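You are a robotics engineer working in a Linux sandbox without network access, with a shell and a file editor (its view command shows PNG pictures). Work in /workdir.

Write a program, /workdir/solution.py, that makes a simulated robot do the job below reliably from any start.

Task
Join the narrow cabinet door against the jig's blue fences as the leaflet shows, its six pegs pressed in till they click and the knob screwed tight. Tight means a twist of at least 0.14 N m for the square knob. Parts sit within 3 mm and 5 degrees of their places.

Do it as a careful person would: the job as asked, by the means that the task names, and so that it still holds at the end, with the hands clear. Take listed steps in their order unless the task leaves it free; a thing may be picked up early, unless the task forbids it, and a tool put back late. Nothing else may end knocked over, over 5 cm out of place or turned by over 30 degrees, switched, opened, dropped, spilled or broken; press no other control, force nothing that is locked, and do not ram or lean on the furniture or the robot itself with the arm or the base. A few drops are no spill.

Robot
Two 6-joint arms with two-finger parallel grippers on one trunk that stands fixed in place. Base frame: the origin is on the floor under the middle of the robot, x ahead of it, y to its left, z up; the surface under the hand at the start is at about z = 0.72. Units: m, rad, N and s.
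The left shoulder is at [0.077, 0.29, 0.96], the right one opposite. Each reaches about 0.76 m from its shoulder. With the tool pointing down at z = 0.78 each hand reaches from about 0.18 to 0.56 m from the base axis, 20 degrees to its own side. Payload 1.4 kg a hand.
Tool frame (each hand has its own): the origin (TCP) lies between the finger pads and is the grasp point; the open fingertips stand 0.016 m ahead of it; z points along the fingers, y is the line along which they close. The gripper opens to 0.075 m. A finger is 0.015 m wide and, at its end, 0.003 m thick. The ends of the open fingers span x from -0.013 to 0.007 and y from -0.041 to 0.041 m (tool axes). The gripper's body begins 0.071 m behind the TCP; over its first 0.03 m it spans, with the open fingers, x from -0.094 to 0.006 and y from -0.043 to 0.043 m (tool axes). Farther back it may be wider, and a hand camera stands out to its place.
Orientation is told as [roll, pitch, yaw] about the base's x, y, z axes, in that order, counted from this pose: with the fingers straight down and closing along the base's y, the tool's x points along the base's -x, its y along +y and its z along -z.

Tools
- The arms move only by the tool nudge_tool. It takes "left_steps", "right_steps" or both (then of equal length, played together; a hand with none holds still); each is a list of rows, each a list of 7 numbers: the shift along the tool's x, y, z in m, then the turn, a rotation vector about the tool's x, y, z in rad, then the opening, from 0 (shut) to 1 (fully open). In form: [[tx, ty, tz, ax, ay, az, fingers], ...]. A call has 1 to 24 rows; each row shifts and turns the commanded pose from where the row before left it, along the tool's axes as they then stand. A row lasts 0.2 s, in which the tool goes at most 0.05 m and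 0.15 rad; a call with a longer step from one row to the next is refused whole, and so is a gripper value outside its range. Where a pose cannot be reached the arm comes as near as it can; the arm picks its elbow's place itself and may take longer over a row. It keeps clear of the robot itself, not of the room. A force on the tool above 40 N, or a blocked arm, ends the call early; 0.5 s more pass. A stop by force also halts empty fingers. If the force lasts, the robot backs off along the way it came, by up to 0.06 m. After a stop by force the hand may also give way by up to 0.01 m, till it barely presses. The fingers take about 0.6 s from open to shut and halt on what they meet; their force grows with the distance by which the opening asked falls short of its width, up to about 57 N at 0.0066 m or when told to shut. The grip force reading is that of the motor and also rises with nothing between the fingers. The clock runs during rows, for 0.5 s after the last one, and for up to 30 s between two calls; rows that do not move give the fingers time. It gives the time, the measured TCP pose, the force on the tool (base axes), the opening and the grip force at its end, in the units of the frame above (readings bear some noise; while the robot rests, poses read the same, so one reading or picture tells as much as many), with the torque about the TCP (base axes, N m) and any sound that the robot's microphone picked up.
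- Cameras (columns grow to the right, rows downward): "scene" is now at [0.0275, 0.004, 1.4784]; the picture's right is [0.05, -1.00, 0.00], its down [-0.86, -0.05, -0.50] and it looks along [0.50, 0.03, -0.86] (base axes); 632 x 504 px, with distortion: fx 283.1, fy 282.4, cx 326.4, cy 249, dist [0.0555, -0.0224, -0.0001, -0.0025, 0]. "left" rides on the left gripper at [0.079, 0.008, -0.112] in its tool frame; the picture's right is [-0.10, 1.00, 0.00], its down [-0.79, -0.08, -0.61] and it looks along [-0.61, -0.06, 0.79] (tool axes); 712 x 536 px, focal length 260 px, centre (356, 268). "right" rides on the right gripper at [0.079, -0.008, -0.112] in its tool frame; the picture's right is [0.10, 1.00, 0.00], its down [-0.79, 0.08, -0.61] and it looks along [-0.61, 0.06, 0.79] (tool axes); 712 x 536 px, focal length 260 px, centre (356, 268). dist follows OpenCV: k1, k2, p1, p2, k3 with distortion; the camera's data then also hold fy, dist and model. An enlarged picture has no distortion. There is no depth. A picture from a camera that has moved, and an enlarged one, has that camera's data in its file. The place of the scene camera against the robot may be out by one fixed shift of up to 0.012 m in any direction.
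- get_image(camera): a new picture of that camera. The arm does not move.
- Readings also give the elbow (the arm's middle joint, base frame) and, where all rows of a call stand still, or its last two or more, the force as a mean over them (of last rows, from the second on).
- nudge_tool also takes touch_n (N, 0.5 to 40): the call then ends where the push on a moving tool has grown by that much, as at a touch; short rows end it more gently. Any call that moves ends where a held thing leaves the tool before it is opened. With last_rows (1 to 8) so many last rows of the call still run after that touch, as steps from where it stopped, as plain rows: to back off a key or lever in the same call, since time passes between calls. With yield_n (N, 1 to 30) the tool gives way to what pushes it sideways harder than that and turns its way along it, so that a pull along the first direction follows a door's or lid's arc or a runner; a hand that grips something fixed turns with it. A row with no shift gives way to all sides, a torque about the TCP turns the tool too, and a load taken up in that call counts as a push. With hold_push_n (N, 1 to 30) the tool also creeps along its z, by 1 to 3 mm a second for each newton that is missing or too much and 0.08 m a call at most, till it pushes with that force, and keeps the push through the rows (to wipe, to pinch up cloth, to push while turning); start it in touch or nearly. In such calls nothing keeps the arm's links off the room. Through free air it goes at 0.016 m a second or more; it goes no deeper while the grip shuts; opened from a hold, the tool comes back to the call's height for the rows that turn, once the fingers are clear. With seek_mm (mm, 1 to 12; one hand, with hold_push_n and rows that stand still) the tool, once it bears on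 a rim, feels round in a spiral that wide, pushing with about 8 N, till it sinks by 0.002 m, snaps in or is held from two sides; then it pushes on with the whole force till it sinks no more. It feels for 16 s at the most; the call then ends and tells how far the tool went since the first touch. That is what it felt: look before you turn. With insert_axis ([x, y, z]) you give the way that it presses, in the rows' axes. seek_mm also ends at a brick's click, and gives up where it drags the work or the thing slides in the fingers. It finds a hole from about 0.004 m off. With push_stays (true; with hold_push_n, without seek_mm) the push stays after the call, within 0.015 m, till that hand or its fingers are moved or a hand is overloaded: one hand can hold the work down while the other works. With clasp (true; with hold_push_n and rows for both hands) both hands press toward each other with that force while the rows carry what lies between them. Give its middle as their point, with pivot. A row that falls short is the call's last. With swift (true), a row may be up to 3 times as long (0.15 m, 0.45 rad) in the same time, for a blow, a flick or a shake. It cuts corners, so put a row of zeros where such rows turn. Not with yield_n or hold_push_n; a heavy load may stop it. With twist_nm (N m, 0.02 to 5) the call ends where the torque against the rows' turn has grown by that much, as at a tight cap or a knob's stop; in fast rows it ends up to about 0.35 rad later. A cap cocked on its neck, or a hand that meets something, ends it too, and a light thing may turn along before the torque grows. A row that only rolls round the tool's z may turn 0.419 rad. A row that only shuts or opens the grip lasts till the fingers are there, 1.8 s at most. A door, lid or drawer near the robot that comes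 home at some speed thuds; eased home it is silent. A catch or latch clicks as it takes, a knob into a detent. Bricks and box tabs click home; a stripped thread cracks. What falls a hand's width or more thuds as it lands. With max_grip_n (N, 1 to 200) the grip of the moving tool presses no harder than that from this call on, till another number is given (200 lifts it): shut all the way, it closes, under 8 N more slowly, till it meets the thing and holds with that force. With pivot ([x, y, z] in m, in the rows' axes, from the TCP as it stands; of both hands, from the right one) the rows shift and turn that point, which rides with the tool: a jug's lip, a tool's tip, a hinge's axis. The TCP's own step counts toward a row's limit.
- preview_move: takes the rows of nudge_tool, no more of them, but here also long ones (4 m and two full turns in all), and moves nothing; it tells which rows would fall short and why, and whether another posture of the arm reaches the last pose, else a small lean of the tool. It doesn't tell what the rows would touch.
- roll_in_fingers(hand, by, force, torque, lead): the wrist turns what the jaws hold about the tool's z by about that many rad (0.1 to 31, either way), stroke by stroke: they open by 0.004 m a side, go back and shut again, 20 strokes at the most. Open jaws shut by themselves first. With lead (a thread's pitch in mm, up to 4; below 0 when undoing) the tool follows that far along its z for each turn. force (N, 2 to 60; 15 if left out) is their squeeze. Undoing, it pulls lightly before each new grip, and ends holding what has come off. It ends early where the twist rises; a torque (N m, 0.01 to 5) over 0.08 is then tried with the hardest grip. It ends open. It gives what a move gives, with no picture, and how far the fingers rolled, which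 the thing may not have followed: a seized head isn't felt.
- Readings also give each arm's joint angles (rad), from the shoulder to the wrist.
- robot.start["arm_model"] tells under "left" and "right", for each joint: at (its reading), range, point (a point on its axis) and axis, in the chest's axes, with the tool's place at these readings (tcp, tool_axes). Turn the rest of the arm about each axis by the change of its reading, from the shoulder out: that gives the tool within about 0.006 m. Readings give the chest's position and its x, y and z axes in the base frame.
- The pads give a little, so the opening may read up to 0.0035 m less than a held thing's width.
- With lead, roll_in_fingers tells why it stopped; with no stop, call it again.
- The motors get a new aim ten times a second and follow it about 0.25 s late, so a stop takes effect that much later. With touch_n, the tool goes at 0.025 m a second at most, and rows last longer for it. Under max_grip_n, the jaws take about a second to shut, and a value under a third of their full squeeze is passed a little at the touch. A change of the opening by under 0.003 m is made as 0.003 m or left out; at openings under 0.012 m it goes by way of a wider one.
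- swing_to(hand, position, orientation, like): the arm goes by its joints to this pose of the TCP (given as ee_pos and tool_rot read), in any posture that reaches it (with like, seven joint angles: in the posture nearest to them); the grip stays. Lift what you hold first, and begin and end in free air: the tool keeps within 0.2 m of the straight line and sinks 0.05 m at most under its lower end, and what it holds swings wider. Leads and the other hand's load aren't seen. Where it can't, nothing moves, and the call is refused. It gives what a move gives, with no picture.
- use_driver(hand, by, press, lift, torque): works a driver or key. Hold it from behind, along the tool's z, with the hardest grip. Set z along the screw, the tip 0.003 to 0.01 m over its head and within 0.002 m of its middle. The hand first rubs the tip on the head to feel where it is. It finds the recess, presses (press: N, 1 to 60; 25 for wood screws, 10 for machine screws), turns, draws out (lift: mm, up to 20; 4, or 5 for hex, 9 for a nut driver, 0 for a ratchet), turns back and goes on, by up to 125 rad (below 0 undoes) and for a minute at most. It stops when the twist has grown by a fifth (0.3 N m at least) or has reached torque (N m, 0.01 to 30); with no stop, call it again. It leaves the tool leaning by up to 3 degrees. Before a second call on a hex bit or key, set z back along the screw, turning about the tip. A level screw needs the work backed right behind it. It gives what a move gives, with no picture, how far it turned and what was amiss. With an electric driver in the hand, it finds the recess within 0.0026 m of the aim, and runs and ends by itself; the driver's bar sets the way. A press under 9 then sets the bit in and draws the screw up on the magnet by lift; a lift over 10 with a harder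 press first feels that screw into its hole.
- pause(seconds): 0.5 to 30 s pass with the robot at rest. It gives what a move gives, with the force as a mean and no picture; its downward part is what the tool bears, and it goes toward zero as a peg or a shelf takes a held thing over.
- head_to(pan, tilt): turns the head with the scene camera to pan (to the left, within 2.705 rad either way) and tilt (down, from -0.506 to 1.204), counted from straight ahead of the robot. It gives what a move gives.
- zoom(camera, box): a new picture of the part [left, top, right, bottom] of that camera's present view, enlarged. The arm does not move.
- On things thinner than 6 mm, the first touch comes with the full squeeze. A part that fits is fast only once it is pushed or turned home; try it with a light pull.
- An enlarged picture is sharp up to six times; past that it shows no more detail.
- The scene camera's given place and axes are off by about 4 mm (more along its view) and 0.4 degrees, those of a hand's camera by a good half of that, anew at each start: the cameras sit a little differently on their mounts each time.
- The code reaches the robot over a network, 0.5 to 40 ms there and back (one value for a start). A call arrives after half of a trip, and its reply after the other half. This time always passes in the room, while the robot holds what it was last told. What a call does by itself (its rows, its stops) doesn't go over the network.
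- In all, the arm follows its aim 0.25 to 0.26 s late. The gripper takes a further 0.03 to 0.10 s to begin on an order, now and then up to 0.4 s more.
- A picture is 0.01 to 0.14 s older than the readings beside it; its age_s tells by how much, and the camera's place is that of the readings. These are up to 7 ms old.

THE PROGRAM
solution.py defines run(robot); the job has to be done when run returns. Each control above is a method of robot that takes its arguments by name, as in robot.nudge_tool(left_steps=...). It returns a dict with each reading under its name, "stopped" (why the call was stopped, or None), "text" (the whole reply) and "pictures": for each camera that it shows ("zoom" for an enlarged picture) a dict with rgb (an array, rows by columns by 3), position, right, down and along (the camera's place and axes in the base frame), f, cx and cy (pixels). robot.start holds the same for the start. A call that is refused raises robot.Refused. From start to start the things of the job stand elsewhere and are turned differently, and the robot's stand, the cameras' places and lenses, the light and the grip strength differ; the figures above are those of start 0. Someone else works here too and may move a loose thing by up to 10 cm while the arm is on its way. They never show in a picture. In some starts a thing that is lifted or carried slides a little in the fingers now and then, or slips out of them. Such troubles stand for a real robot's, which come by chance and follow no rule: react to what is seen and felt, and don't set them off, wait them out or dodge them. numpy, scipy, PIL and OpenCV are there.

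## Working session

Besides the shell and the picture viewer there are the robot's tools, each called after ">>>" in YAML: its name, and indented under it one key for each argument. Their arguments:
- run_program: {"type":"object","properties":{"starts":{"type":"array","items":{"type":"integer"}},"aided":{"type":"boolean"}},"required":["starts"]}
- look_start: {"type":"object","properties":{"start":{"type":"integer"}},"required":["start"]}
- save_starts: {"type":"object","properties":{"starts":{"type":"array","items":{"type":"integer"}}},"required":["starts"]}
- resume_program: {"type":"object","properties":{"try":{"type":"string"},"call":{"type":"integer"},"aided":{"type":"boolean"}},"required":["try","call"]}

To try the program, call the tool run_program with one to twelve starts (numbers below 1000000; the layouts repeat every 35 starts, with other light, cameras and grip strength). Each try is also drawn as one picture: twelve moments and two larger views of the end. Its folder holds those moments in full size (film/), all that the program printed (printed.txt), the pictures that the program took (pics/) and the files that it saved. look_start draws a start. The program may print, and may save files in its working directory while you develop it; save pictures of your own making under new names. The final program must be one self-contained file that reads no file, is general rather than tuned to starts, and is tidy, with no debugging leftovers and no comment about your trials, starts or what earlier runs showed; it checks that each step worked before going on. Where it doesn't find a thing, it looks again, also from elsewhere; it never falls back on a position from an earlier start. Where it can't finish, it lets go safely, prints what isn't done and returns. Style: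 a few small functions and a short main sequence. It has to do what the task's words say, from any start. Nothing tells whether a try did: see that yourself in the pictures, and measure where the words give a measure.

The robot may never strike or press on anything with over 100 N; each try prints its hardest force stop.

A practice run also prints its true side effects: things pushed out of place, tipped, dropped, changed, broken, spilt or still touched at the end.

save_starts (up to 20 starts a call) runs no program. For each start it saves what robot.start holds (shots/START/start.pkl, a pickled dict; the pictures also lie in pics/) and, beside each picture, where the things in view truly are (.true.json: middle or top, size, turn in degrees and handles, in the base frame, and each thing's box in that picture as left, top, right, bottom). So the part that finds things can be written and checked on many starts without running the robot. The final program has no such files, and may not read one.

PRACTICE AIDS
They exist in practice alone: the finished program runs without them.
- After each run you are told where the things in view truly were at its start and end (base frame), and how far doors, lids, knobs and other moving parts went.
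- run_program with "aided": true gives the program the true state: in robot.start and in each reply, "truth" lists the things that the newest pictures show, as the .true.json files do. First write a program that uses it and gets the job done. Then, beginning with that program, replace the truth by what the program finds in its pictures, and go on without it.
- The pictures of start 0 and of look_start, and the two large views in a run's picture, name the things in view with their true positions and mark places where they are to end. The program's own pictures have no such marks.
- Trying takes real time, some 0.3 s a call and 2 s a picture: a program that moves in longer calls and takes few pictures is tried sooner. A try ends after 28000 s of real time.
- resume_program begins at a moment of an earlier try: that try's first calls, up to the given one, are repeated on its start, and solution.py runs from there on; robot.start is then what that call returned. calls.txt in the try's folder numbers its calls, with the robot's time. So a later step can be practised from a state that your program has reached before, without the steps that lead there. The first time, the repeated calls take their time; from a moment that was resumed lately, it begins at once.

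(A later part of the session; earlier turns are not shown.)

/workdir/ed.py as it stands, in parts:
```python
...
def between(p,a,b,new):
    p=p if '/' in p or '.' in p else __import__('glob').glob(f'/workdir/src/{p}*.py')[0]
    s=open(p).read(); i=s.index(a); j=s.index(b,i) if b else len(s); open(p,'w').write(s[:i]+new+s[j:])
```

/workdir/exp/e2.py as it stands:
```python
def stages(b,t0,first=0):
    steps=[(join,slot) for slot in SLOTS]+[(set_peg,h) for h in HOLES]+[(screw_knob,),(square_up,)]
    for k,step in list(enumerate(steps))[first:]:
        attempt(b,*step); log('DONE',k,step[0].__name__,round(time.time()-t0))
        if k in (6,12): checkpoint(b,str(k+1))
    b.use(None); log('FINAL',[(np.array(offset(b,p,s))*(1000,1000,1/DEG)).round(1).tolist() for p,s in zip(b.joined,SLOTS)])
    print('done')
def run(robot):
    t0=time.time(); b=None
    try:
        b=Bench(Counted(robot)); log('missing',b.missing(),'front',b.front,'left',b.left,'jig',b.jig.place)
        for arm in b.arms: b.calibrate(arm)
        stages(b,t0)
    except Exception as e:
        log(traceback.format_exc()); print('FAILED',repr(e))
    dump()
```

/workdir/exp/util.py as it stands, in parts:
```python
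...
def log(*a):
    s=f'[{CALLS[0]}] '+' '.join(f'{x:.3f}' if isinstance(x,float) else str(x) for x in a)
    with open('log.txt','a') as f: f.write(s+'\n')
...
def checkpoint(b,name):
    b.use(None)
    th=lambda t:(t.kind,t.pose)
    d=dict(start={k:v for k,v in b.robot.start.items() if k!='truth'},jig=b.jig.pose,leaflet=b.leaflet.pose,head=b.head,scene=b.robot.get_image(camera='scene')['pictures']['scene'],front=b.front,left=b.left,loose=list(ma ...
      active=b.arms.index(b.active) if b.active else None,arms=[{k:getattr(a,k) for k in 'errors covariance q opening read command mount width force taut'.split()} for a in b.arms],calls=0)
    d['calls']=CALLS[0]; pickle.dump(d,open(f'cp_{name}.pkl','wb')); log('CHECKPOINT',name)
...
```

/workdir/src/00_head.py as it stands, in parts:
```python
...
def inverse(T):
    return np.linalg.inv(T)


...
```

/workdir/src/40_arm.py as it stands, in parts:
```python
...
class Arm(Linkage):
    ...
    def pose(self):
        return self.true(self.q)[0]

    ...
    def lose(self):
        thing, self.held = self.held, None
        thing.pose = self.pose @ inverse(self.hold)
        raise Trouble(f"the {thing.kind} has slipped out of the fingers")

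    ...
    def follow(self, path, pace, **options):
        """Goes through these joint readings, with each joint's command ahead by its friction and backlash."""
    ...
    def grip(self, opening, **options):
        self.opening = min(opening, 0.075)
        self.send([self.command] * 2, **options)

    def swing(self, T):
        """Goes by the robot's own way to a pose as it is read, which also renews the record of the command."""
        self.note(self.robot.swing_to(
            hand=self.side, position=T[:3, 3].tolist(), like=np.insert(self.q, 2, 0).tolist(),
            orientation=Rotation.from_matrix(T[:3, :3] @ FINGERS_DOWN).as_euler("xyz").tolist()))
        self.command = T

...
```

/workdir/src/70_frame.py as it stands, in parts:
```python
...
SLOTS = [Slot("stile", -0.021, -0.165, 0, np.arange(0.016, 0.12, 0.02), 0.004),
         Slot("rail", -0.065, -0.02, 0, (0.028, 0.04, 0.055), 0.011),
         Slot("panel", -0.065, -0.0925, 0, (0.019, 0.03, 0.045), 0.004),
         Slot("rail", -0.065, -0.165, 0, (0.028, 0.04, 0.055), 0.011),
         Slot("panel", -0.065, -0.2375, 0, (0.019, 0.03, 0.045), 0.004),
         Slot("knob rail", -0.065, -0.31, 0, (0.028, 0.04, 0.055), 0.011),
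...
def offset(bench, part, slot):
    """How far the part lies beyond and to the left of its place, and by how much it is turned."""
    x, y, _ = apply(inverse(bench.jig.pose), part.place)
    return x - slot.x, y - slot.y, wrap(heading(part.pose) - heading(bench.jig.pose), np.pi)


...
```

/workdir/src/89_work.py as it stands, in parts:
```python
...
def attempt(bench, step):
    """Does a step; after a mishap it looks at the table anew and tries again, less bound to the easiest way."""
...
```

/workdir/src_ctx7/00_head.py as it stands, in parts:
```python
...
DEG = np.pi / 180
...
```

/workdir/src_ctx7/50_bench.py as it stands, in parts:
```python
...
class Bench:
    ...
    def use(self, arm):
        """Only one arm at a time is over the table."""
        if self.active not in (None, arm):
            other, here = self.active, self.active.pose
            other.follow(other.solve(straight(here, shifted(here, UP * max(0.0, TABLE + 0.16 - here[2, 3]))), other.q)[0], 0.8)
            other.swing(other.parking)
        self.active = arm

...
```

```bash
cd /workdir; cat src/70_frame.py src/80_pegs.py src/85_knob.py src/89_work.py; cat sim.py sim2.sh; cat ed.py sm.sh lg.sh
```

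```text
# ---------------------------------------------------------------- joining the frame

Slot = namedtuple("Slot", "kind x y yaw short aside")
SLOTS = [Slot("stile", -0.021, -0.165, 0, np.arange(0.016, 0.12, 0.02), 0.004),
         Slot("rail", -0.065, -0.02, 0, (0.028, 0.04, 0.055), 0.011),
         Slot("panel", -0.065, -0.0925, 0, (0.019, 0.03, 0.045), 0.004),
         Slot("rail", -0.065, -0.165, 0, (0.028, 0.04, 0.055), 0.011),
         Slot("panel", -0.065, -0.2375, 0, (0.019, 0.03, 0.045), 0.004),
         Slot("knob rail", -0.065, -0.31, 0, (0.028, 0.04, 0.055), 0.011),
         Slot("stile", -0.109, -0.165, np.pi, (0.028, 0.04), 0.004)]
Face = namedtuple("Face", "reach floor top opening")
FRONTS = {"stile": Face(0.021, 0.005, 0.019, 0.07), "panel": Face(0.029, 0.003, 0.0113, 0.05),
          "rail": Face(0.0452, 0.003, 0.0114, 0.011)}
SIDES = {"stile": Face(0.165, 0.009, 0.019, 0.013), "panel": Face(0.052, 0.004, 0.0127, 0.013),
         "rail": Face(0.02, 0.009, 0.019, 0.013)}
DOOR_PLAY = sliding(0.002, 0.008)


def home_of(bench, slot):
    return bench.jig.pose @ flat(slot.x, slot.y, BOARD - TABLE, slot.yaw)


def offset(bench, part, slot):
    """How far the part lies beyond and to the left of its place, and by how much it is turned."""
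    x, y, _ = apply(inverse(bench.jig.pose), part.place)
    return x - slot.x, y - slot.y, wrap(heading(part.pose) - heading(bench.jig.pose), np.pi)


def touching(face, way, tilt):
    """The hand's pose, from the middle of a part's foot, with the fingers on the face that is pushed this way."""
    axes = tool_axes(0, tilt)
    fingers = hand_points(face.opening)[0][:2 * len(FINGER_POINTS)] @ axes.T
    floor = fingers[:, 2].min() - face.floor
    low = fingers[fingers[:, 2] < floor + face.top]
    contact = low[low @ way > (low @ way).max() - 0.0008].mean(0)
    return pose(-face.reach * way - (contact[0], contact[1], floor), axes)


def come_beside(bench, part, faces, way, travel):
    """Lowers the fingers next to the part. Gives the arm, and its pose when it touches."""
    face, along = faces[part.kind.split()[-1]], bench.jig.pose[:3, :3] @ way
    holds = np.array([touching(face, way, tilt * DEG) for tilt in (22, 28, 10, 34, 0, 40, -12, 48)])
    askew = wrap(heading(part.pose) - heading(bench.jig.pose), np.pi)
    tools = shifted(pose(part.place, bench.jig.pose[:3, :3]) @ holds, np.cross(askew * UP, -face.reach * along))
    costs = np.array([strain(bench, arm, shifted(tools, -0.005 * along), face.opening, [])
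                      + strain(bench, arm, shifted(tools, (travel + 0.004) * along), face.opening, bench.things)
                      + 0.7 * np.arange(len(holds)) for arm in bench.arms])
    if costs.min() == np.inf:
        raise Trouble(f"the {part.kind} can't be pushed")
    side, best = np.unravel_index(costs.argmin(), costs.shape)
    arm, touch, planned = bench.arms[side], tools[best], part.pose
    arm.opening = face.opening
    bench.travel(arm, shifted(touch, 0.025 * UP - 0.005 * along))
    find_again(bench, arm, part, 0.0005)
    part.pose = planned
    lower(arm, shifted(touch, -0.005 * along))
    debug("beside", arm.side, round(np.arcsin(-touch[2, 0]) / DEG), arm.miss(touch) * -1000)
    return arm, touch


def push_forward(bench, part, way, more):
    """Pushes the part this far towards the back fence; aiming further by some more gives the force."""
    forward = bench.jig.pose[:3, 0]
    arm, touch = come_beside(bench, part, FRONTS, np.array([1.0, 0, 0]), way)
    for share in np.linspace(0, 1, int(way / 0.03) + 2)[1:]:
        arm.move(shifted(touch, (share * way - 0.004) * forward), pace=0.12, touch_n=18)
    arm.shift(arm.miss(shifted(touch, (way + more) * forward)), touch_n=16)
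    debug("pushed", arm, twist_to(shifted(touch, way * forward), arm.pose))
    part.pose = shifted(part.pose, forward * np.clip(-arm.miss(touch) @ forward, 0, way))
    back = shifted(arm.pose, -0.006 * forward)
    arm.move(back, shifted(back, HOVER * UP - 0.01 * forward))


def nudge_aside(bench, part, way):
    """The opening fingers shift the part this far to the left."""
    arm, _ = come_beside(bench, part, SIDES, np.array([0, np.sign(way), 0]), 0.0)
    planned = part.pose
    find_again(bench, arm, part, 0.0005)
    gap = clearance(arm.pose[None], *hand_points(arm.width), [part])[0]
    debug("nudge", part.kind, arm.side, way * 1000, gap * 1000)
    narrow = arm.opening
    arm.grip(arm.width + 2 * (gap + abs(way)))
    arm.grip(narrow)
    part.pose = shifted(planned, way * bench.jig.pose[:3, 1])
    arm.move(shifted(arm.pose, 0.025 * UP))


def slide_home(bench, part, slot):
    """First sideways into line, then forward into the groove, till the head camera shows it in its place."""
    guided = (slot.kind.endswith("rail") or slot.yaw) and not bench.play.size
    for count in range(10):
        bench.inspect(part, sliding(0.004, 0.003 / part.shape.radius))
        beyond, left, askew = offset(bench, part, slot)
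        debug("offset", part.kind, beyond * 1000, left * 1000, askew / DEG)
        allowed = min(0.0008 + 0.00025 * count, 0.002)
        if beyond < -0.01 and not (-0.0022 if guided else -0.008) < left < 0.002:
            nudge_aside(bench, part, -left + 0.0005)
        elif -beyond + abs(askew) * SIDES[part.kind.split()[-1]].reach > allowed + 0.0004:
            push_forward(bench, part, -beyond, min(0.0035 + 0.0015 * count, 0.009))
        elif left < -allowed and not guided:
            nudge_aside(bench, part, -left + 0.0015)
        else:
            return
    raise Trouble(f"the {part.kind} does not go home")


def square_up(bench):
    """Brings the closed frame back against the fences by its front stile."""
    bench.play = DOOR_PLAY
    slide_home(bench, bench.joined[len(SLOTS) - 1], SLOTS[-1])


def lined_up(bench, slot):
    """The part that already lies on the board in front of this slot, if any."""
    for part in bench.loose:
        beyond, left, askew = offset(bench, part, slot)
        facing = slot.kind != "stile" or np.cos(heading(part.pose) - heading(home_of(bench, slot))) > 0
        if part.kind == slot.kind and facing and lies_flat(part.pose) and abs(part.place[2] - BOARD) < 0.003 and abs(askew) < 0.1:
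            if -slot.short[-1] - 0.01 < beyond < 0.003 and -0.015 < left < 0.004:
                return part
    return None


def join(bench, slot):
    home, part = home_of(bench, slot), lined_up(bench, slot)
    if part is None:
        flips = (0,) if slot.kind == "stile" else (0, np.pi)
        goals = [shifted(home, bench.jig.pose[:3, :3] @ (-short, -slot.aside, 0)) @ flat(0, 0, 0, flip)
                 for short in slot.short for flip in flips]
        arm, goal = Route(bench, slot.kind, goals, 20 * np.repeat(slot.short, len(flips))).fetch()
        part = arm.held
        put_down(bench, arm, goal)
    slide_home(bench, part, slot)
    bench.loose.remove(part)
    bench.joined.append(part)

# ---------------------------------------------------------------- the pegs

HOLES = [(x, y) for y in (-0.31, -0.165, -0.02) for x in (-0.03, -0.1)]
PEG_TIP = np.array([0, 0, -0.017])


def bring_over(bench, arm, goal, part, spot, tip):
    """Brings the held thing's tip to just above a spot of the part. Gives the spot, and the tip in the tool's frame."""
    above = pose(apply(part.pose, spot) + 0.005 * UP - tip, goal[:3, :3])
    bench.travel(arm, shifted(above @ arm.hold, 0.018 * UP))
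    bench.look(arm, part, sliding(0.001, 0.003))
    check_hold(arm)
    point = apply(inverse(arm.hold), tip)
    lower(arm, pose(apply(part.pose, spot) + 0.005 * UP - tip, goal[:3, :3]) @ arm.hold, point)
    if not bench.look(arm, part, sliding(0.0007, 0.002), apply(part.pose, spot) + np.outer((0, 0.015), UP)):
        raise Trouble(f"the {part.kind} is not where it was")
    return apply(part.pose, spot), point


def fit_in(bench, kind, part, spot, tip, depth, force):
    """Fetches a thing and lets its tip down past the spot; where it bears on the rim, it tries again close by."""
    goals = [flat(*apply(part.pose, spot) - tip - (depth + 0.002) * UP, k * 15 * DEG) for k in range(24)]
    arm, goal = Route(bench, kind, goals).fetch()
    for aside in (0, 0.002, -0.002, 0, 0.0038, -0.0038):
        rim, point = bring_over(bench, arm, goal, part, spot, tip)
        aim = rim + aside * np.cross(UP, arm.pose[:3, 1])
        if aside:
            arm.creep(aim + 0.003 * UP, point, force)
        arm.creep(aim - depth * UP, point, force)
        debug("depth", kind, round(np.arcsin(-arm.pose[2, 0]) / DEG), aside, (rim - arm.bearing(point)) * 1000, arm.force)
        if rim[2] - arm.bearing(point)[2] > 0.003:
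            arm.origin = None
            return arm
        arm.ease()
    raise Trouble(f"the {kind} does not go into its place")


def hover_over(bench, peg, stile, mouth):
    """Brings a hand over the peg in this hole, to where it sees its height. Gives the arm and the grip."""
    seated = pose(apply(stile.pose, mouth) + 0.005 * UP)
    grips = [grip for grip in grips_of(Thing("peg", seated)) if -0.1 < -grip.hold[2, 0] < 0.72]
    costs = np.array([strains(bench, arm, peg, grips, seated[None])[:, 0] + [grip.cost for grip in grips] for arm in bench.arms])
    side, best = np.unravel_index(costs.argmin(), costs.shape)
    peg.pose = shifted(seated, 0.004 * UP)
    hover(bench, bench.arms[side], peg, grips[best])
    return bench.arms[side], grips[best]


def peg_height(bench, arm, peg, stile, mouth):
    """How far the head of the peg in this hole stands off the stile."""
    for guess, lean in ((0.001, 0.01), (0.005, 0.05), (0.008, 0.08)):
        peg.pose = pose(apply(stile.pose, mouth) + (0.005 + guess) * UP)
        root = spread(0.0004 + 0.012 * lean, 0.0004 + 0.012 * lean, 0.0025, lean, lean, 0)
        if bench.look(arm, peg, root, apply(peg.pose, peg.shape.points)) > 0.62:
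            debug("proud", (peg.place[2] - 0.005 - DOOR_TOP) * 1000, np.arccos(peg.pose[2, 2]) / DEG)
            return peg.place[2] - 0.005 - DOOR_TOP
    raise Trouble("the peg is not in its hole")


def press(arm, stile, mouth, force):
    """Presses the held peg down its hole and lets go. Tells whether it clicked."""
    arm.grip(0.0, max_grip_n=200)
    clicked = arm.creep(apply(stile.pose, mouth) - 0.03 * UP, apply(inverse(arm.hold), PEG_TIP), force)
    debug("clicked", clicked, arm.force)
    arm.ease()
    let_go(arm)
    return clicked


def set_peg(bench, hole):
    """Presses a peg into the hole till it clicks. A hand that lies far over only starts it, and takes it anew."""
    square_up(bench)
    place = apply(bench.jig.pose, (*hole, DOOR_TOP - TABLE))
    stile, mouth = min(((part, mouth) for part in bench.joined for mouth in part.shape.holes),
                       key=lambda pair: norm(apply(pair[0].pose, pair[1]) - place))
    peg = next((peg for peg in bench.loose if norm(peg.place - place - 0.007 * UP) < 0.008 and peg.pose[2, 2] > 0.9), None)
    clicked = False
    if peg is None:
        arm = fit_in(bench, "peg", stile, mouth, PEG_TIP, 0.006, 7)
        peg = arm.held
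        clicked = press(arm, stile, mouth, 31 if -0.25 < -arm.pose[2, 0] < 0.68 else 10)
    for count in range(4):
        arm, grip = hover_over(bench, peg, stile, mouth)
        if peg_height(bench, arm, peg, stile, mouth) < (0.0013 if clicked else 0.0005 * count - 0.001 * (count == 0)):
            bench.loose.remove(peg)
            bench.joined.append(peg)
            return
        peg.pose = pose(peg.place)
        close_on(bench, arm, peg, grip)
        clicked = press(arm, stile, mouth, 31) or clicked
    raise Trouble("the peg does not go home")

# ---------------------------------------------------------------- the knob

STUD_FOOT, STUD_TOP = np.array([0, 0, 0.019]), np.array([0, 0, 0.031])
STEP = 15 * DEG
SEATING, FIRM = 0.12, 0.3


def about(place, angle):
    """A clockwise turn about the upright through this place."""
    return flat(*place, -angle) @ pose(-place)


def sweep(bench, arm, knob, tool):
    """Through how many steps the hand can turn the knob from this pose on, and at what strain."""
    costs = strain(bench, arm, np.array([about(knob.place, k * STEP) @ tool for k in range(13)]), 0.055, [knob])
    count = int(np.argmax(np.r_[costs, np.inf] > 7)) - 1
    return count, costs[:count + 1].mean() if count > 0 else np.inf


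def best_stroke(bench, knob):
    """The arm, grip and number of steps of the longest easy turn."""
    grips = [grip._replace(opening=0.055) for grip in grips_of(knob) if grip.cost < 10 and grip.hold[2, 0] <= 1e-6]
    options = [(arm, grip, *sweep(bench, arm, knob, knob.pose @ grip.hold)) for arm in bench.arms for grip in grips]
    return max(options, key=lambda o: min(o[2], 7) + 0.2 * o[2] - 0.3 * o[3] + 3 * o[1].hold[2, 0] + (o[0] is bench.active))[:3]


def knob_height(bench, arm, knob, rail):
    """How far the knob's foot stands off the door."""
    knob.pose = flat(*rail.place[:2], knob.place[2], heading(knob.pose))
    if bench.look(arm, knob, spread(0.002, 0.002, 0.002, 0.01, 0.01, 0.1), apply(knob.pose, knob.shape.points)) < 0.45:
        raise Trouble("the knob is not on its stud")
    return knob.place[2] - DOOR_TOP


def set_knob(bench, rail):
    """Fetches the knob and lets it down over the stud."""
    arm = fit_in(bench, "knob", rail, STUD_TOP, np.zeros(3), 0.012, 4)
    knob = arm.held
    knob.pose = flat(*apply(rail.pose, STUD_FOOT) + 0.0045 * UP, heading(arm.pose @ inverse(arm.hold)))
    arm.ease()
    let_go(arm)
    return knob


def stroke(bench, knob, rail, firm):
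    """Takes the knob and turns it once, keeping the door at the fences. Tells whether the twist stopped it."""
    arm, grip, steps = best_stroke(bench, knob)
    if steps < 1:
        raise Trouble("no hand can turn the knob")
    hover(bench, arm, knob, grip)
    knob_height(bench, arm, knob, rail)
    close_on(bench, arm, knob, grip)
    angle, pace, twist = (min(20 * DEG, steps * STEP), 0.13, FIRM) if firm else (steps * STEP, 0.4, SEATING)
    start, back = arm.pose, (home_of(bench, SLOTS[5])[:3, 3] - rail.place + (0.001 * firm, 0, 0)).clip(-0.005, 0.005) * (1, 1, 0)
    arm.move(*[shifted(about(knob.place, share * angle) @ start, share * back) for share in np.linspace(0, 1, 9)[1:]],
             pace=pace, twist_nm=twist)
    resisted = "torque" in arm.stopped
    knob.pose = about(knob.place, heading(start) - heading(arm.pose)) @ knob.pose
    debug("turned", arm.side, firm, round(wrap(heading(start) - heading(arm.pose)) / DEG), "z", (knob.place[2] - DOOR_TOP) * 1000, back * 1000, resisted)
    let_go(arm)
    return resisted


def screw_knob(bench):
    """Runs the knob down its stud; once it seats, slow strokes tighten it."""
    square_up(bench)
    rail = bench.joined[5]
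    knob = next((thing for thing in bench.loose if thing.kind == "knob" and thing.pose[2, 2] > 0.95
                 and norm(thing.place - apply(rail.pose, STUD_FOOT)) < 0.009), None) or set_knob(bench, rail)
    careful = 0
    for _ in range(70):
        resisted = stroke(bench, knob, rail, careful > 0)
        if resisted and careful and knob_height(bench, bench.active, knob, rail) < 0.0015:
            bench.loose.remove(knob)
            bench.joined.append(knob)
            return
        careful = 2 if resisted else max(0, careful - 1)
    raise Trouble("the knob does not get tight")

# ---------------------------------------------------------------- the job

def empty_hands(bench):
    """Puts back what a hand still holds, or else lets it down where it is."""
    for arm in bench.arms:
        if arm.held and arm.origin is not None:
            with contextlib.suppress(Trouble, bench.robot.Refused):
                put_down(bench, arm, arm.origin)
        if arm.held and arm.origin is not None:
            arm.follow(arm.solve(straight(arm.pose, shifted(arm.pose, (TABLE - arm.pose[2, 3]) * UP)), arm.q)[0], 0.1, touch_n=6)
        if arm.held:
            let_go(arm)


def go_on(bench):
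    """Joins the next part in the leaflet's order."""
    done = len(bench.joined)
    if done < len(SLOTS):
        join(bench, SLOTS[done])
    elif done < len(SLOTS) + len(HOLES):
        set_peg(bench, HOLES[done - len(SLOTS)])
    else:
        screw_knob(bench)


def attempt(bench, step):
    """Does a step; after a mishap it looks at the table anew and tries again, less bound to the easiest way."""
    for count in range(8):
        try:
            if count:
                empty_hands(bench)
                bench.survey(by_head=count % 3 > 0)
            bench.whim = 2.0 * max(0, count - 1)
            return step(bench)
        except (Trouble, bench.robot.Refused) as trouble:
            debug("trouble")
            reason = trouble
    raise Trouble(reason)
"""offline planning harness: perfect arms, no pictures"""
exec(open('dev.py').read())
import traceback
VERB='-v' in sys.argv
class Refused(Exception): pass
class Fake:
    Refused=Refused
    def __init__(s,start):
        s.start=start; s.L={h:Linkage(start,h) for h in ('left','right')}; s.calls=0
        for l in s.L.values(): l.errors=l.errors*0
        s.cmd={h:read_pose(start,h) for h in s.L}; s.q={h:l.zero for h,l in s.L.items()}; s.w={h:.075 for h in s.L}; s.rows=0
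    def reply(s):
        r={'stopped':None,'text':''}
        for h,l in s.L.items():
            T=l.chain(s.q[h])[0]; r[h+'_ee_pos']=T[:3,3]; r[h+'_tool_rot']=Rotation.from_matrix(T[:3,:3]@FINGERS_DOWN).as_euler('xyz'); r[h+'_width']=s.w[h]; r[h+'_ft_force']=[0,0,0]; r[h+'_joint angles']=np.insert(s.q[h],2,0); r[h+'_moment']=[0,0,0]
        return r
    def nudge_tool(s,**k):
        s.calls+=1
        for h in s.L:
            for row in k.get(h+'_steps',[]):
                assert norm(row[:3])<=.05 and norm(row[3:6])<=.15 and 0<=row[6]<=1,row
                s.cmd[h]=s.cmd[h]@pose(row[:3],turn(row[3:6])); s.rows+=1
                held=s.arms[h=='right'].held
                s.w[h]=max(row[6]*.075,{'peg':.014,'knob':.03,'stile':.042,'panel':.058}.get(held.kind,.04) if held else 0)
            if h+'_steps' in k: s.q[h]=s.L[h].solve(s.cmd[h],s.q[h],40)[0]
        return s.reply()
    def swing_to(s,hand,position,orientation,**k):
        s.calls+=1; s.cmd[hand]=pose(position,Rotation.from_euler('xyz',orientation).as_matrix()@FINGERS_DOWN); s.q[hand]=s.L[hand].solve(s.cmd[hand])[0]; return s.reply()
FRICTION_LAG=FRICTION_LAG*0; USUAL_ERRORS=USUAL_ERRORS*0
Bench.look=lambda *a,**k:1.0
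Bench.inspect=lambda s,*a:s.use(None)
Bench.survey=lambda s,**k:s.use(None)
Arm.find_mount=lambda s:True
check_hold=lambda arm:None
find_peg_again=lambda *a:None
def _creep(s,spot,point=(0,0,0),*a,**k): s.move(shifted(s.pose,spot-apply(s.pose,point))); return False
Arm.creep=_creep
def peg_height(bench,arm,peg,stile,mouth):
    h=0. if STATE['home'] else .004; peg.pose=pose(apply(stile.pose,mouth)+(0.005+h)*UP); return h
STATE={}
def press(arm,stile,mouth,force):
    STATE['home']=force>20; arm.held.pose=arm.pose@inverse(arm.hold); let_go(arm); return force>20
def stroke(bench,knob,rail,firm):
    arm,grip,steps=best_stroke(bench,knob); NOTE.append(f'{arm.side[0]}x{steps}'); hover(bench,arm,knob,grip); return True
knob_height=lambda *a:0.
NOTE=[]
def debug(what,*a):
    if what=='grasp': NOTE.append(f"{a[0].side[0].upper()}{round(np.arcsin(-a[2][2,0])/DEG)}")
    if what=='depth': NOTE.append(f'>{a[1]}')
    if what=='drawn': NOTE.append('DRAWN')
    if what=='beside': NOTE.append(f'{a[0][0]}{a[1]}')
    if what=='trouble': NOTE.append('TROUBLE('+'<'.join(f.name for f in traceback.extract_tb(sys.exc_info()[2])[:1:-1])+': '+str(sys.exc_info()[1])+')')
    if what=='plan' and VERB: print('   ',*a)
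def make(n):
    start=pickle.load(open(f'shots/{n}/start.pkl','rb')); r=Fake(start)
    L=pickle.load(open('layouts.pkl','rb'))[n]
    b=Bench.__new__(Bench); b.robot=r; r.arms=b.arms=[Arm(r,'left'),Arm(r,'right')]; b.joined=[]; b.lost=[]; b.active=None; b.whim=0.; b.play=FIXED
    for a in b.arms: a.swing(a.parking)
    b.jig=Thing('jig',L['jig']); b.leaflet=Thing('leaflet',L['leaflet']); b.loose=[Thing(*t) for t in L['loose']]
    b.front=min(apply(t.pose,t.shape.skin)[:,0].min() for t in b.things); b.left=b.jig.place[1]+.23; b.furnish(); return b
def trial(n,parts):
    b=make(n); t0=time.time(); NOTE.clear()
    try:
        if 'f' in parts:
            for a in b.arms: b.calibrate(a)
        for slot in SLOTS:
            if 'f' in parts: NOTE.append('|'); attempt(b,go_on)
            else:
                p=next(t for t in b.loose if t.kind==slot.kind); b.loose.remove(p); b.joined.append(p); p.pose=home_of(b,slot)
        for hole in HOLES if 'p' in parts else ():
            if any(t.kind=='peg' for t in b.loose): NOTE.append('|'); attempt(b,go_on)
        if 'k' in parts: NOTE.append('|'); attempt(b,screw_knob)
        res='ok'
    except Trouble as e: res='FAIL '+str(e)
    seen=[]
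    for x in NOTE:
        if not (x.startswith('TROUBLE') and x in seen): seen.append(x)
    print(n,res,f'{time.time()-t0:.0f}s',' '.join(seen),flush=True)
if __name__=='__main__':
    for n in eval(sys.argv[2]): trial(n,sys.argv[1])
export OMP_NUM_THREADS=1 OPENBLAS_NUM_THREADS=1
(timeout 570 python sim.py $1 "list(${2:-range(35)})[::2]" > /tmp/a.txt 2>&1 &  timeout 570 python sim.py $1 "list(${2:-range(35)})[1::2]" > /tmp/b.txt 2>&1; wait); cat /tmp/a.txt /tmp/b.txt | grep -v '^ *[~^]*$' | sort -n -s | cut -c1-${W:-200}
def sub(p,a,b):
    p=p if '/' in p or '.' in p else __import__('glob').glob(f'/workdir/src/{p}*.py')[0]
    s=open(p).read(); assert s.count(a)>=1,(p,a); open(p,'w').write(s.replace(a,b))
def between(p,a,b,new):
    p=p if '/' in p or '.' in p else __import__('glob').glob(f'/workdir/src/{p}*.py')[0]
    s=open(p).read(); i=s.index(a); j=s.index(b,i) if b else len(s); open(p,'w').write(s[:i]+new+s[j:])
#!/bin/bash
# sm.sh NNN [starts] : events per start
r=$1; shift
for d in $(if [ $# -gt 0 ]; then for s in $@; do echo runs/${r}_start$s; done; else ls -dv runs/${r}_*; fi); do
 echo "== $(basename $d) $(grep -h missing $d/log.txt | head -1 | grep -o "missing \[[^]]*\]" | grep -v '\[\]')"
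 grep -v "^ " $d/log.txt | grep "DONE\|TROUBLE\|left the tool\|thud\|FINAL\|crack\|passed its limit" | sed -E "s/^\[([0-9]+)\] DONE ([0-9]+).*/<\2>/; s/.*left the tool.*/SLIP/; s/.*heard: thud.*/thud/; s/^\[([0-9]+)\] TROUBLE ([a-z_]+) < ([a-z_]+).* [A-Za-z]+\((.*)\)/\1:\2<\3 \4/; s/.*passed its limit at ([0-9]+) N.*/FORCE\1/" | tr '\n' ' ' | sed -E 's/(<[0-9]+> )+(<[0-9]+>)/\2/g' | cut -c1-${W:-700}; echo
done
#!/bin/bash
# lg.sh RUN [from-call] [to-call] : compact log
awk -v a=${2:-0} -v b=${3:-99999} '{n=substr($1,2)+0} /^\[/{on=(n>=a&&n<=b)} on' runs/$1/log.txt | grep -v '^ *[~^]*$' | sed -E 's/ +/ /g; s/\[ /[/g; s/ \]/]/g' | cut -c1-${W:-150}
```

```bash
cd /workdir; cat > /tmp/e.py <<'EOF'
exec(open('ed.py').read())
between('exp/util.py','def stages(',None,'''def stages(b,t0,last=14):
    while len(b.joined)<last:
        attempt(b,go_on); k=len(b.joined); log('DONE',k-1,round(time.time()-t0))
        if k in (7,13): checkpoint(b,str(k))
    if last==14: attempt(b,square_up)
    b.use(None); log('FINAL',[(np.array(offset(b,p,s))*(1000,1000,1/DEG)).round(1).tolist() for p,s in zip(b.joined,SLOTS)])
    print('done')
def inject(chance,kinds,seed):
    """fake slips for practice"""
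    rng=np.random.default_rng(seed); follow=Arm.follow
    def fake(self,path,pace,**o):
        if self.held and self.held.kind in kinds and sys._getframe(1).f_code.co_name=='travel' and len(path)>25 and rng.random()<chance:
            k=int(len(path)*rng.uniform(.15,.9)); follow(self,path[:k],pace,**o)
            log('INJECT',self.held.kind,(self.pose@inverse(self.hold))[:3,3].round(3))
            self.grip(self.width+.012); self.grip(0.0); self.swing(self.read); self.lose()
        return follow(self,path,pace,**o)
    Arm.follow=fake
''')
EOF
python /tmp/e.py; W=330 bash sim2.sh p
```

```text
0 FAIL the peg can't be taken 16s | R40 >40 | R30 >30 | R50 >50 L30 | R20 L-28 >62 L20 | R45 L-28 >62 L20 | TROUBLE(draw_out<fetch<fit_in<set_peg: the peg can't be taken)
1 ok 18s | R30 >30 | R30 >30 | L54 >-36 L20 | R-28 >62 L20 | R20 L50 >-40 L20 | R10 L50 >-40 L20
2 ok 20s | R20 >20 | R20 >20 | R30 >30 | R30 R50 >-40 R20 | R40 L-28 >62 L20 | R30 L50 >-40 L20
3 FAIL the peg can't be taken 26s | R20 >20 | R-28 >62 R20 | R30 L-33 >57 L20 | R30 L50 >-40 L20 | R40 L50 >-40 L20 | TROUBLE(draw_out<fetch<fit_in<set_peg: the peg can't be taken)
4 ok 18s | R-28 >62 R30 | R50 >-40 R20 | L54 >-36 L20 | R50 >-40 L20 | R20 L50 >-40 L20 | R40 L50 >-40 L20
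5 ok 28s | R20 >20 | R20 >20 | R20 L-33 >57 L20 | R20 L50 >-40 L20 | R20 L50 >-40 L20 | R10 L50 >-40 L20
6 FAIL the peg can't be taken 25s | R54 >-36 R30 | R50 >-40 R20 | R20 L-33 >57 L30 | R40 L-28 >62 L20 | R30 L-28 >62 L30 | TROUBLE(draw_out<fetch<fit_in<set_peg: the peg can't be taken)
7 ok 26s | R50 >-40 R20 | R50 >-40 R20 | R-33 >57 R30 | R30 R50 >-40 R20 | R40 L-28 >62 L20 | R0 R-28 >62 L20
8 ok 28s | R30 >30 | R20 >20 | R20 L-33 >57 L20 | R30 L50 >-40 L20 | R40 L50 >-40 L20 | R20 L50 >-40 L20
9 ok 20s | R20 >20 | R50 >-40 R20 | R-28 >62 R30 | L50 >-40 R20 | R20 L-28 >62 L20 | R50 L-28 >62 L20
10 FAIL there is no free way 31s | R20 >20 | R50 >-40 R20 | R20 L-33 >57 L20 | R30 L50 >-40 L20 | R50 L50 >-40 L20 | TROUBLE(travel<hover<pick<fetch<fit_in<set_peg: there is no free way)
11 FAIL the place is out of reach 52s | R20 >20 | R20 >20 | R10 L54 >-36 L20 | R-20 L54 >-36 L20 | R20 R-28 >62 L20 | L10 TROUBLE(travel<put_down<fetch<fit_in<set_peg: there is no free way) L10 L10 L10 L10 L0 R0 TROUBLE(travel<put_down<fetch<fit_in<set_peg: the place is out of reach) L0 R0 R0
12 ok 23s | R20 >20 | R50 >-40 R20 | L50 >-40 L20 | R30 L50 >-40 L20 | R40 L50 >-40 L20 | R40 L50 >-40 L20
13 FAIL the peg can't be taken 15s | R40 >40 | R45 >45 R20 | R-33 >57 R30 | R50 >-40 R20 | R40 R-33 >57 L30 | TROUBLE(draw_out<fetch<fit_in<set_peg: the peg can't be taken)
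14 ok 38s | R50 >-40 L20 | R20 L50 >-40 L20 | R30 L-33 >57 L20 | R30 L50 >-40 L20 | R20 L50 >-40 L20 | R10 L50 >-40 L20
15 ok 20s | R40 >40 | R50 >-40 R20 | L54 >-36 L30 | R50 >-40 L20 | R20 L-28 >62 L20 | R45 L50 >-40 L20
16 FAIL the peg could not be brought into reach 124s | R20 >20 | R20 >20 | R40 >40 | R20 L50 >-40 L20 | R20 R20 R20 R20 R20 R20 TROUBLE(fetch<fit_in<set_peg: the peg could not be brought into reach) R20 R20 R20 R20 R20 R20 L30 R30 L50 R30 R20 R30 R30 R10 R20 L30 R10 R20 L50 L45 L50 R10 L20 R30 R10 R40 L40 R45 R30 L40 L40 R40 L45
17 ok 20s | R20 >20 | R50 >-40 R20 | R-33 >57 L20 | R50 >-40 L20 | R10 L50 >-40 L20 | R30 L50 >-40 L20
18 FAIL the peg can't be taken 18s | R-28 >62 R40 | R50 >-40 R20 | R20 L-33 >57 L30 | R40 L-28 >62 L20 | R45 L-28 >62 L20 | TROUBLE(draw_out<fetch<fit_in<set_peg: the peg can't be taken)
19 FAIL the peg can't be taken 26s | R20 >20 | R20 >20 | R20 L-33 >57 L30 | R40 L-28 >62 L20 | R40 L-28 >62 L20 | TROUBLE(draw_out<fetch<fit_in<set_peg: the peg can't be taken)
20 ok 18s | R40 >40 | R30 >30 | L54 >-36 L30 | R40 L-28 >62 L20 | R30 L-28 >62 L20 | R45 L50 >-40 L20
21 FAIL the peg can't be taken 15s | R30 >30 | R50 >-40 R20 | R-33 >57 L20 | R-33 >57 L20 | R30 L50 >-40 L20 | TROUBLE(draw_out<fetch<fit_in<set_peg: the peg can't be taken)
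22 FAIL the peg can't be taken 18s | R30 >30 | R50 >-40 R20 | R30 L-33 >57 R30 | R54 L-28 >62 R20 | TROUBLE(draw_out<fetch<fit_in<set_peg: the peg can't be taken)
23 ok 26s | R-28 >62 R20 | R50 >-40 R20 | R40 L-33 >57 L30 | R45 L50 >-40 L20 | R45 L50 >-40 L20 | R10 L50 >-40 L20
24 ok 19s | R-28 >62 R40 | R50 >-40 R20 | R-33 >57 L30 | L50 >-40 L20 | R20 L-28 >62 L20 | R20 L50 >-40 L20
25 FAIL the peg can't be taken 20s | R40 >40 | R30 >30 | R30 L-33 >57 L30 | R45 R-28 >62 L20 | R50 L-28 >62 L20 | TROUBLE(draw_out<fetch<fit_in<set_peg: the peg can't be taken)
26 FAIL the peg can't be taken 22s | R30 >30 | R50 >-40 R20 | R20 L-33 >57 L40 | R50 >-40 L30 | R40 L-28 >62 L30 | TROUBLE(draw_out<fetch<fit_in<set_peg: the peg can't be taken)
27 ok 22s | R20 >20 | R20 >20 | R-28 >62 R20 | R20 R50 >-40 R20 | R10 L50 >-40 L20 | R20 L50 >-40 L20
28 FAIL the peg can't be taken 20s | R-28 >62 R30 | R50 >-40 R20 | R-28 >62 L40 | R30 L-28 >62 L30 | R30 L-28 >62 L30 | TROUBLE(draw_out<fetch<fit_in<set_peg: the peg can't be taken)
29 FAIL the peg can't be taken 21s | R20 >20 | R20 >20 | R54 >-36 L20 | R30 R50 >-40 L20 | R40 L50 >-40 L20 | TROUBLE(draw_out<fetch<fit_in<set_peg: the peg can't be taken)
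30 ok 17s | R20 >20 | R20 >20 | R-33 >57 L30 | R50 >-40 L20 | R45 L50 >-40 L20 | R30 R-28 >62 L20
31 ok 32s | R-28 >62 R20 | R30 R50 >-40 R20 | R10 R-33 >57 L20 | R20 L50 >-40 L20 | R20 L50 >-40 L20 | R40 L50 >-40 L20
32 FAIL the peg can't be taken 22s | R20 >20 | R20 >20 | R54 >-36 L20 | R20 L50 >-40 L20 | R54 L50 >-40 L20 | TROUBLE(draw_out<fetch<fit_in<set_peg: the peg can't be taken)
33 ok 20s | R-28 >62 R30 | R50 >-40 R20 | R-28 >62 L40 | R20 L-28 >62 L30 | R30 L-28 >62 L30 | R45 L50 >-40 L20
34 ok 23s | R-37 >53 R30 | R50 >-40 R20 | R20 L-33 >57 L30 | R20 L50 >-40 L20 | R40 L-28 >62 L30 | R54 L50 >-40 L20Traceback (most recent call last):
  File "/tmp/e.py", line 2, in <module>
    between('exp/util.py','def stages(',None,'''def stages(b,t0,last=14):
    ~~~~~~~^^^^^^^^^^^^^^^^^^^^^^^^^^^^^^^^^^^^^^^^^^^^^^^^^^^^^^^^^^^^^^
        while len(b.joined)<last:
        ^^^^^^^^^^^^^^^^^^^^^^^^^
    ...<14 lines>...
        Arm.follow=fake
        ^^^^^^^^^^^^^^^
    ''')
    ^^^^
  File "<string>", line 6, in between
ValueError: substring not found
```

```bash
cd /workdir; sed -i "s#exp/util.py#exp/e2.py#" /tmp/e.py; python - <<'EOF'
s=open('/workdir/exp/e2.py').read()
i=s.index('def run(')
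open('/tmp/run_part.py','w').write(s[i:])
open('/workdir/exp/e2.py','w').write(s[i:])
open('/workdir/exp/util.py','a').write('\ndef stages():\n')
EOF
sed -i "s#exp/e2.py#exp/util.py#" /tmp/e.py; python /tmp/e.py; tail -22 exp/util.py | head -8; cat exp/e2.py; sed -n 1,95p src_ctx7/60_carry.py; grep -n "STALK\|BODY" src_ctx7/50_bench.py; cat why.py
```

```text
def bare_arms(robot,n):
    now=robot.start; r=Counted(robot); r.start=pickle.load(open(f'/workdir/shots/{n}/start.pkl','rb')); arms=[Arm(r,'left'),Arm(r,'right')]
    for a in arms: a.note(now); a.command=a.read; a.opening=a.width
    return arms

def stages(b,t0,last=14):
    while len(b.joined)<last:
        attempt(b,go_on); k=len(b.joined); log('DONE',k-1,round(time.time()-t0))
def run(robot):
    t0=time.time(); b=None
    try:
        b=Bench(Counted(robot)); log('missing',b.missing(),'front',b.front,'left',b.left,'jig',b.jig.place)
        for arm in b.arms: b.calibrate(arm)
        stages(b,t0)
    except Exception as e:
        log(traceback.format_exc()); print('FAILED',repr(e))
    dump()

# ---------------------------------------------------------------- picking up and putting down

HOVER = 0.035
SQUEEZE = 35
LYING = pose((0, 0, 0.007), turn((0, -np.pi / 2, 0)))
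TILTS = np.r_[-40, -37, -33, -28, -20:41:10, 45, 50, 54] * DEG
Grip = namedtuple("Grip", "hold width opening cost")


@functools.cache
def pinch(tilt, depth):
    """A point of the pad near its tip and this high above its lowest corner, from the tool's origin."""
    axes = tool_axes(0, tilt)
    corners = np.array([(x, 0, z) for x, z in TIP_SIDES]) @ axes.T / 1000
    level = corners[:, 2].min() + depth
    back, front = sorted((a + (b - a) * (level - a[2]) / (b[2] - a[2]) for a, b in zip(corners, np.roll(corners, 1, 0))
                          if (a[2] < level) != (b[2] < level)), key=lambda end: end @ axes[:, 2])
    return front + (back - front) * min(0.5, 0.007 / norm(back - front))


def hand_at(point, yaw, tilt, depth):
    return pose(point - turn((0, 0, yaw)) @ pinch(tilt, depth), tool_axes(yaw, tilt))


def grip_spots(thing):
    """Where the fingers may meet the thing: point, the way they point, its width, the pads' depth, and a cost."""
    half, quarter = np.pi, np.pi / 2
    if thing.kind == "peg" and abs(thing.pose[2, 2]) > 0.7:
        return [(thing.place + 0.001 * UP, k * 15 * DEG, 0.014, 0.004, 0) for k in range(24)]
    if thing.kind == "peg":
        along = np.arctan2(-thing.pose[1, 2], -thing.pose[0, 2])
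        return [(apply(thing.pose, (0, 0, 0.0036)), along + k * 15 * DEG, 0.014, 0.0056, 0) for k in (0, 12)] + [
            (apply(thing.pose, (0, 0, -0.006)), along + k * quarter, 0.022, 0.0056, 12) for k in (1, 3)] + [
            (thing.place, along + k * 15 * DEG, 0.018, 0.0056, 15 + abs(wrap(k, 12))) for k in range(24) if 0 < abs(wrap(k, 12)) < 5]
    spots = {"stile": [((0, y, 0.01), quarter, 0.042, 0.007, abs(y) * 40) for y in (0, -0.025, 0.025)],
             "panel": [((0, y, 0.01), quarter, 0.058, 0.0075, abs(y) * 30) for y in (0, -0.02, 0.02)],
             "knob": [((0, 0, 0.021), yaw, 0.03, 0.007, 0) for yaw in (0, quarter)]}.get(
        thing.kind, [((0, 0, 0.01), 0, 0.04, 0.007, 0)])
    return [(apply(thing.pose, point), heading(thing.pose) + yaw + flip + skew * DEG, width + abs(skew) / 2000, depth,
             cost + (skew != 0) * 15 + abs(skew) / 5)
            for point, yaw, width, depth, cost in spots for flip in (0, half)
            for skew in ((0,) if thing.kind in ("stile", "panel") else (0, -15, 15, -30, 30))]


def grips_of(thing):
    back, play = inverse(thing.pose), 0.007 if thing.kind == "peg" else 0.011
    return [Grip(back @ hand_at(point, yaw, tilt, depth), width, width + play, cost + (tilt - 0.3) ** 2 / 2)
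            for point, yaw, width, depth, cost in grip_spots(thing) for tilt in TILTS]


def strain(bench, arm, tools, opening, ignore):
    """A cost for having the hand at each of these poses: endless out of reach or in collision."""
    costs = np.full(len(tools), np.inf)
    wrists = apply(tools, [(-0.044, 0, -0.19)])[:, 0]
    some = np.flatnonzero((norm(wrists - arm.pivots[0]) < 0.64) & (tools[:, 2, 2] < -0.4))
    if len(some):
        q, miss = arm.solve(tools[some])
        some, q = some[miss < 3e-4], q[miss < 3e-4]
    if len(some):
        above, miss = arm.solve(shifted(tools[some], (HOVER + 0.01) * UP), q, 6)
        some, q, above = some[miss < 3e-4], q[miss < 3e-4], above[miss < 3e-4]
    if len(some):
        slack = np.minimum(q - arm.limits[0], arm.limits[1] - q)
        gaps = np.minimum(bench.gaps(tools[some], opening, ignore), np.minimum(plate_gaps(arm, q), plate_gaps(arm, above)) / 6)
        costs[some] = np.where(gaps > 0, 4 * np.exp(-slack / 0.12).sum(1) + 12 * np.exp(-gaps.clip(0) / 0.001), np.inf)
    return costs


def strains(bench, arm, thing, grips, places):
    """The strain of each grip (rows) with the thing at each place (columns)."""
    costs = np.full((len(grips), len(places)), np.inf)
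    for opening in {grip.opening for grip in grips}:
        rows = [k for k, grip in enumerate(grips) if grip.opening == opening]
        tools = places[None] @ np.array([grips[k].hold for k in rows])[:, None]
        costs[rows] = strain(bench, arm, tools.reshape(-1, 4, 4), opening, [thing]).reshape(len(rows), -1)
    return costs


def as_peg_hold(hold):
    """The hold on a peg, turned about the peg so that it lies with the fingers level and from above."""
    hold = flat(0, 0, 0, np.pi / 2 - np.arctan2(hold[1, 1], hold[0, 1])) @ hold
    return hold if hold[0, 2] < 0 else flat(0, 0, 0, np.pi) @ hold


class Route:
    """Ways to bring a thing of some kind to one of the goals, if need be by putting it down and taking it anew."""

    def __init__(self, bench, kind, goals, goal_costs=0.0):
        self.bench, self.kind, self.goals, self.goal_costs = bench, kind, np.array(goals), goal_costs

    def to_goals(self, arm, thing, grips):
        costs = np.full((len(grips), len(self.goals)), np.inf)
        exact = [k for k, grip in enumerate(grips) if grip.cost < 10]
        costs[exact] = strains(self.bench, arm, thing, [grips[k] for k in exact], self.goals)
18:BODY_POINTS = np.array([(x, y, z) for x in (-94, -60, -25, 6) for y in np.linspace(-43, 43, 7) for z in (-71, -101)]) / 1000
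19:STALK_POINTS = np.array([(79, 0, -114), (60, 0, -119), (40, 0, -124), (20, 0, -129), (-44, 0, -140), (-44, 0, -190)]) / 1000
20:STALK_ROOM = [0.017, 0.01, 0.01, 0.01, 0.045, 0.055]
25:    return (np.vstack([finger, finger * (1, -1, 1), BODY_POINTS, STALK_POINTS]),
26:            np.r_[FINGER_ROOM, FINGER_ROOM, np.full(len(BODY_POINTS), 0.003), STALK_ROOM])
import sys; args=sys.argv[1:]; sys.argv=sys.argv[:1]
exec(open('sim.py').read().replace("__name__=='__main__'","False"))
def top(b,name):
    im=np.full((330,520,3),255,np.uint8); f=lambda p:np.c_[260-p[:,1]*450,330-(p[:,0]-.1)*450].astype(np.int32)
    for t in b.furniture[:2]+b.things:
        for s in t.shape.solids: cv2.polylines(im,[cv2.convexHull(f(apply(t.pose,s)))],True,(0,0,200) if t.kind=='knob rail' else (0,0,0))
    for y in (.3,-.3):
        for r in (.49,.61,.7): cv2.circle(im,tuple(int(v) for v in f(np.array([[.06,y]]))[0]),int(r*450),(200,200,200))
    cv2.putText(im,name,(5,15),0,.5,(0,0,0)); return im
LAST=[]
_strain=strain
def strain(bench,arm,tools,opening,ignore):
    LAST.append((arm,tools,opening,ignore)); return _strain(bench,arm,tools,opening,ignore)
def why(b,arm,tools,opening,ignore):
    ok=(arm.solve(tools)[1]<3e-4); up=arm.solve(shifted(tools,.045*UP))[1]<3e-4; c=Counter()
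    for t in b.things+b.furniture+[b.table]:
        if all(t is not i for i in ignore) and ok.any():
            n=(clearance(tools[ok],*hand_points(opening),[t])<=0).sum()
            if n: c[t.kind]+=int(n)
    return f'{arm.side[0]} n{len(tools)} reach{ok.sum()} up{(ok&up).sum()} {dict(c)}'
def attempt(b,step,*a):
    global B; B=b
    try: step(b,*a)
    except Exception as e:
        print('  ',e,'|',' ; '.join(why(b,*l) for l in LAST[-int(args[2]):]))
        tb=sys.exc_info()[2]
        while tb.tb_next: tb=tb.tb_next
        L=tb.tb_frame.f_locals
        if 'gaps' in L and 'path' in L:
            print('    travel',L['arm'].side,L['here'][:3,3],L['target'][:3,3],'jump',np.abs(np.diff(L['path'],axis=0)).max(),{t.kind:round(g*1000,1) for t in b.things+b.furniture+[b.table] if (g:=clearance(L['tools'],*hand_points(L['arm'].opening),[t]).min())<.003})
        raise Trouble
ims=[]
for n in eval(args[1]):
    B=None; trial(n,args[0]); ims.append(top(B or make(n),str(n)))
while len(ims)%3: ims.append(ims[0]*0)
cv2.imwrite('/tmp/m.png',np.vstack([np.hstack(ims[i:i+3]) for i in range(0,len(ims),3)]))
```

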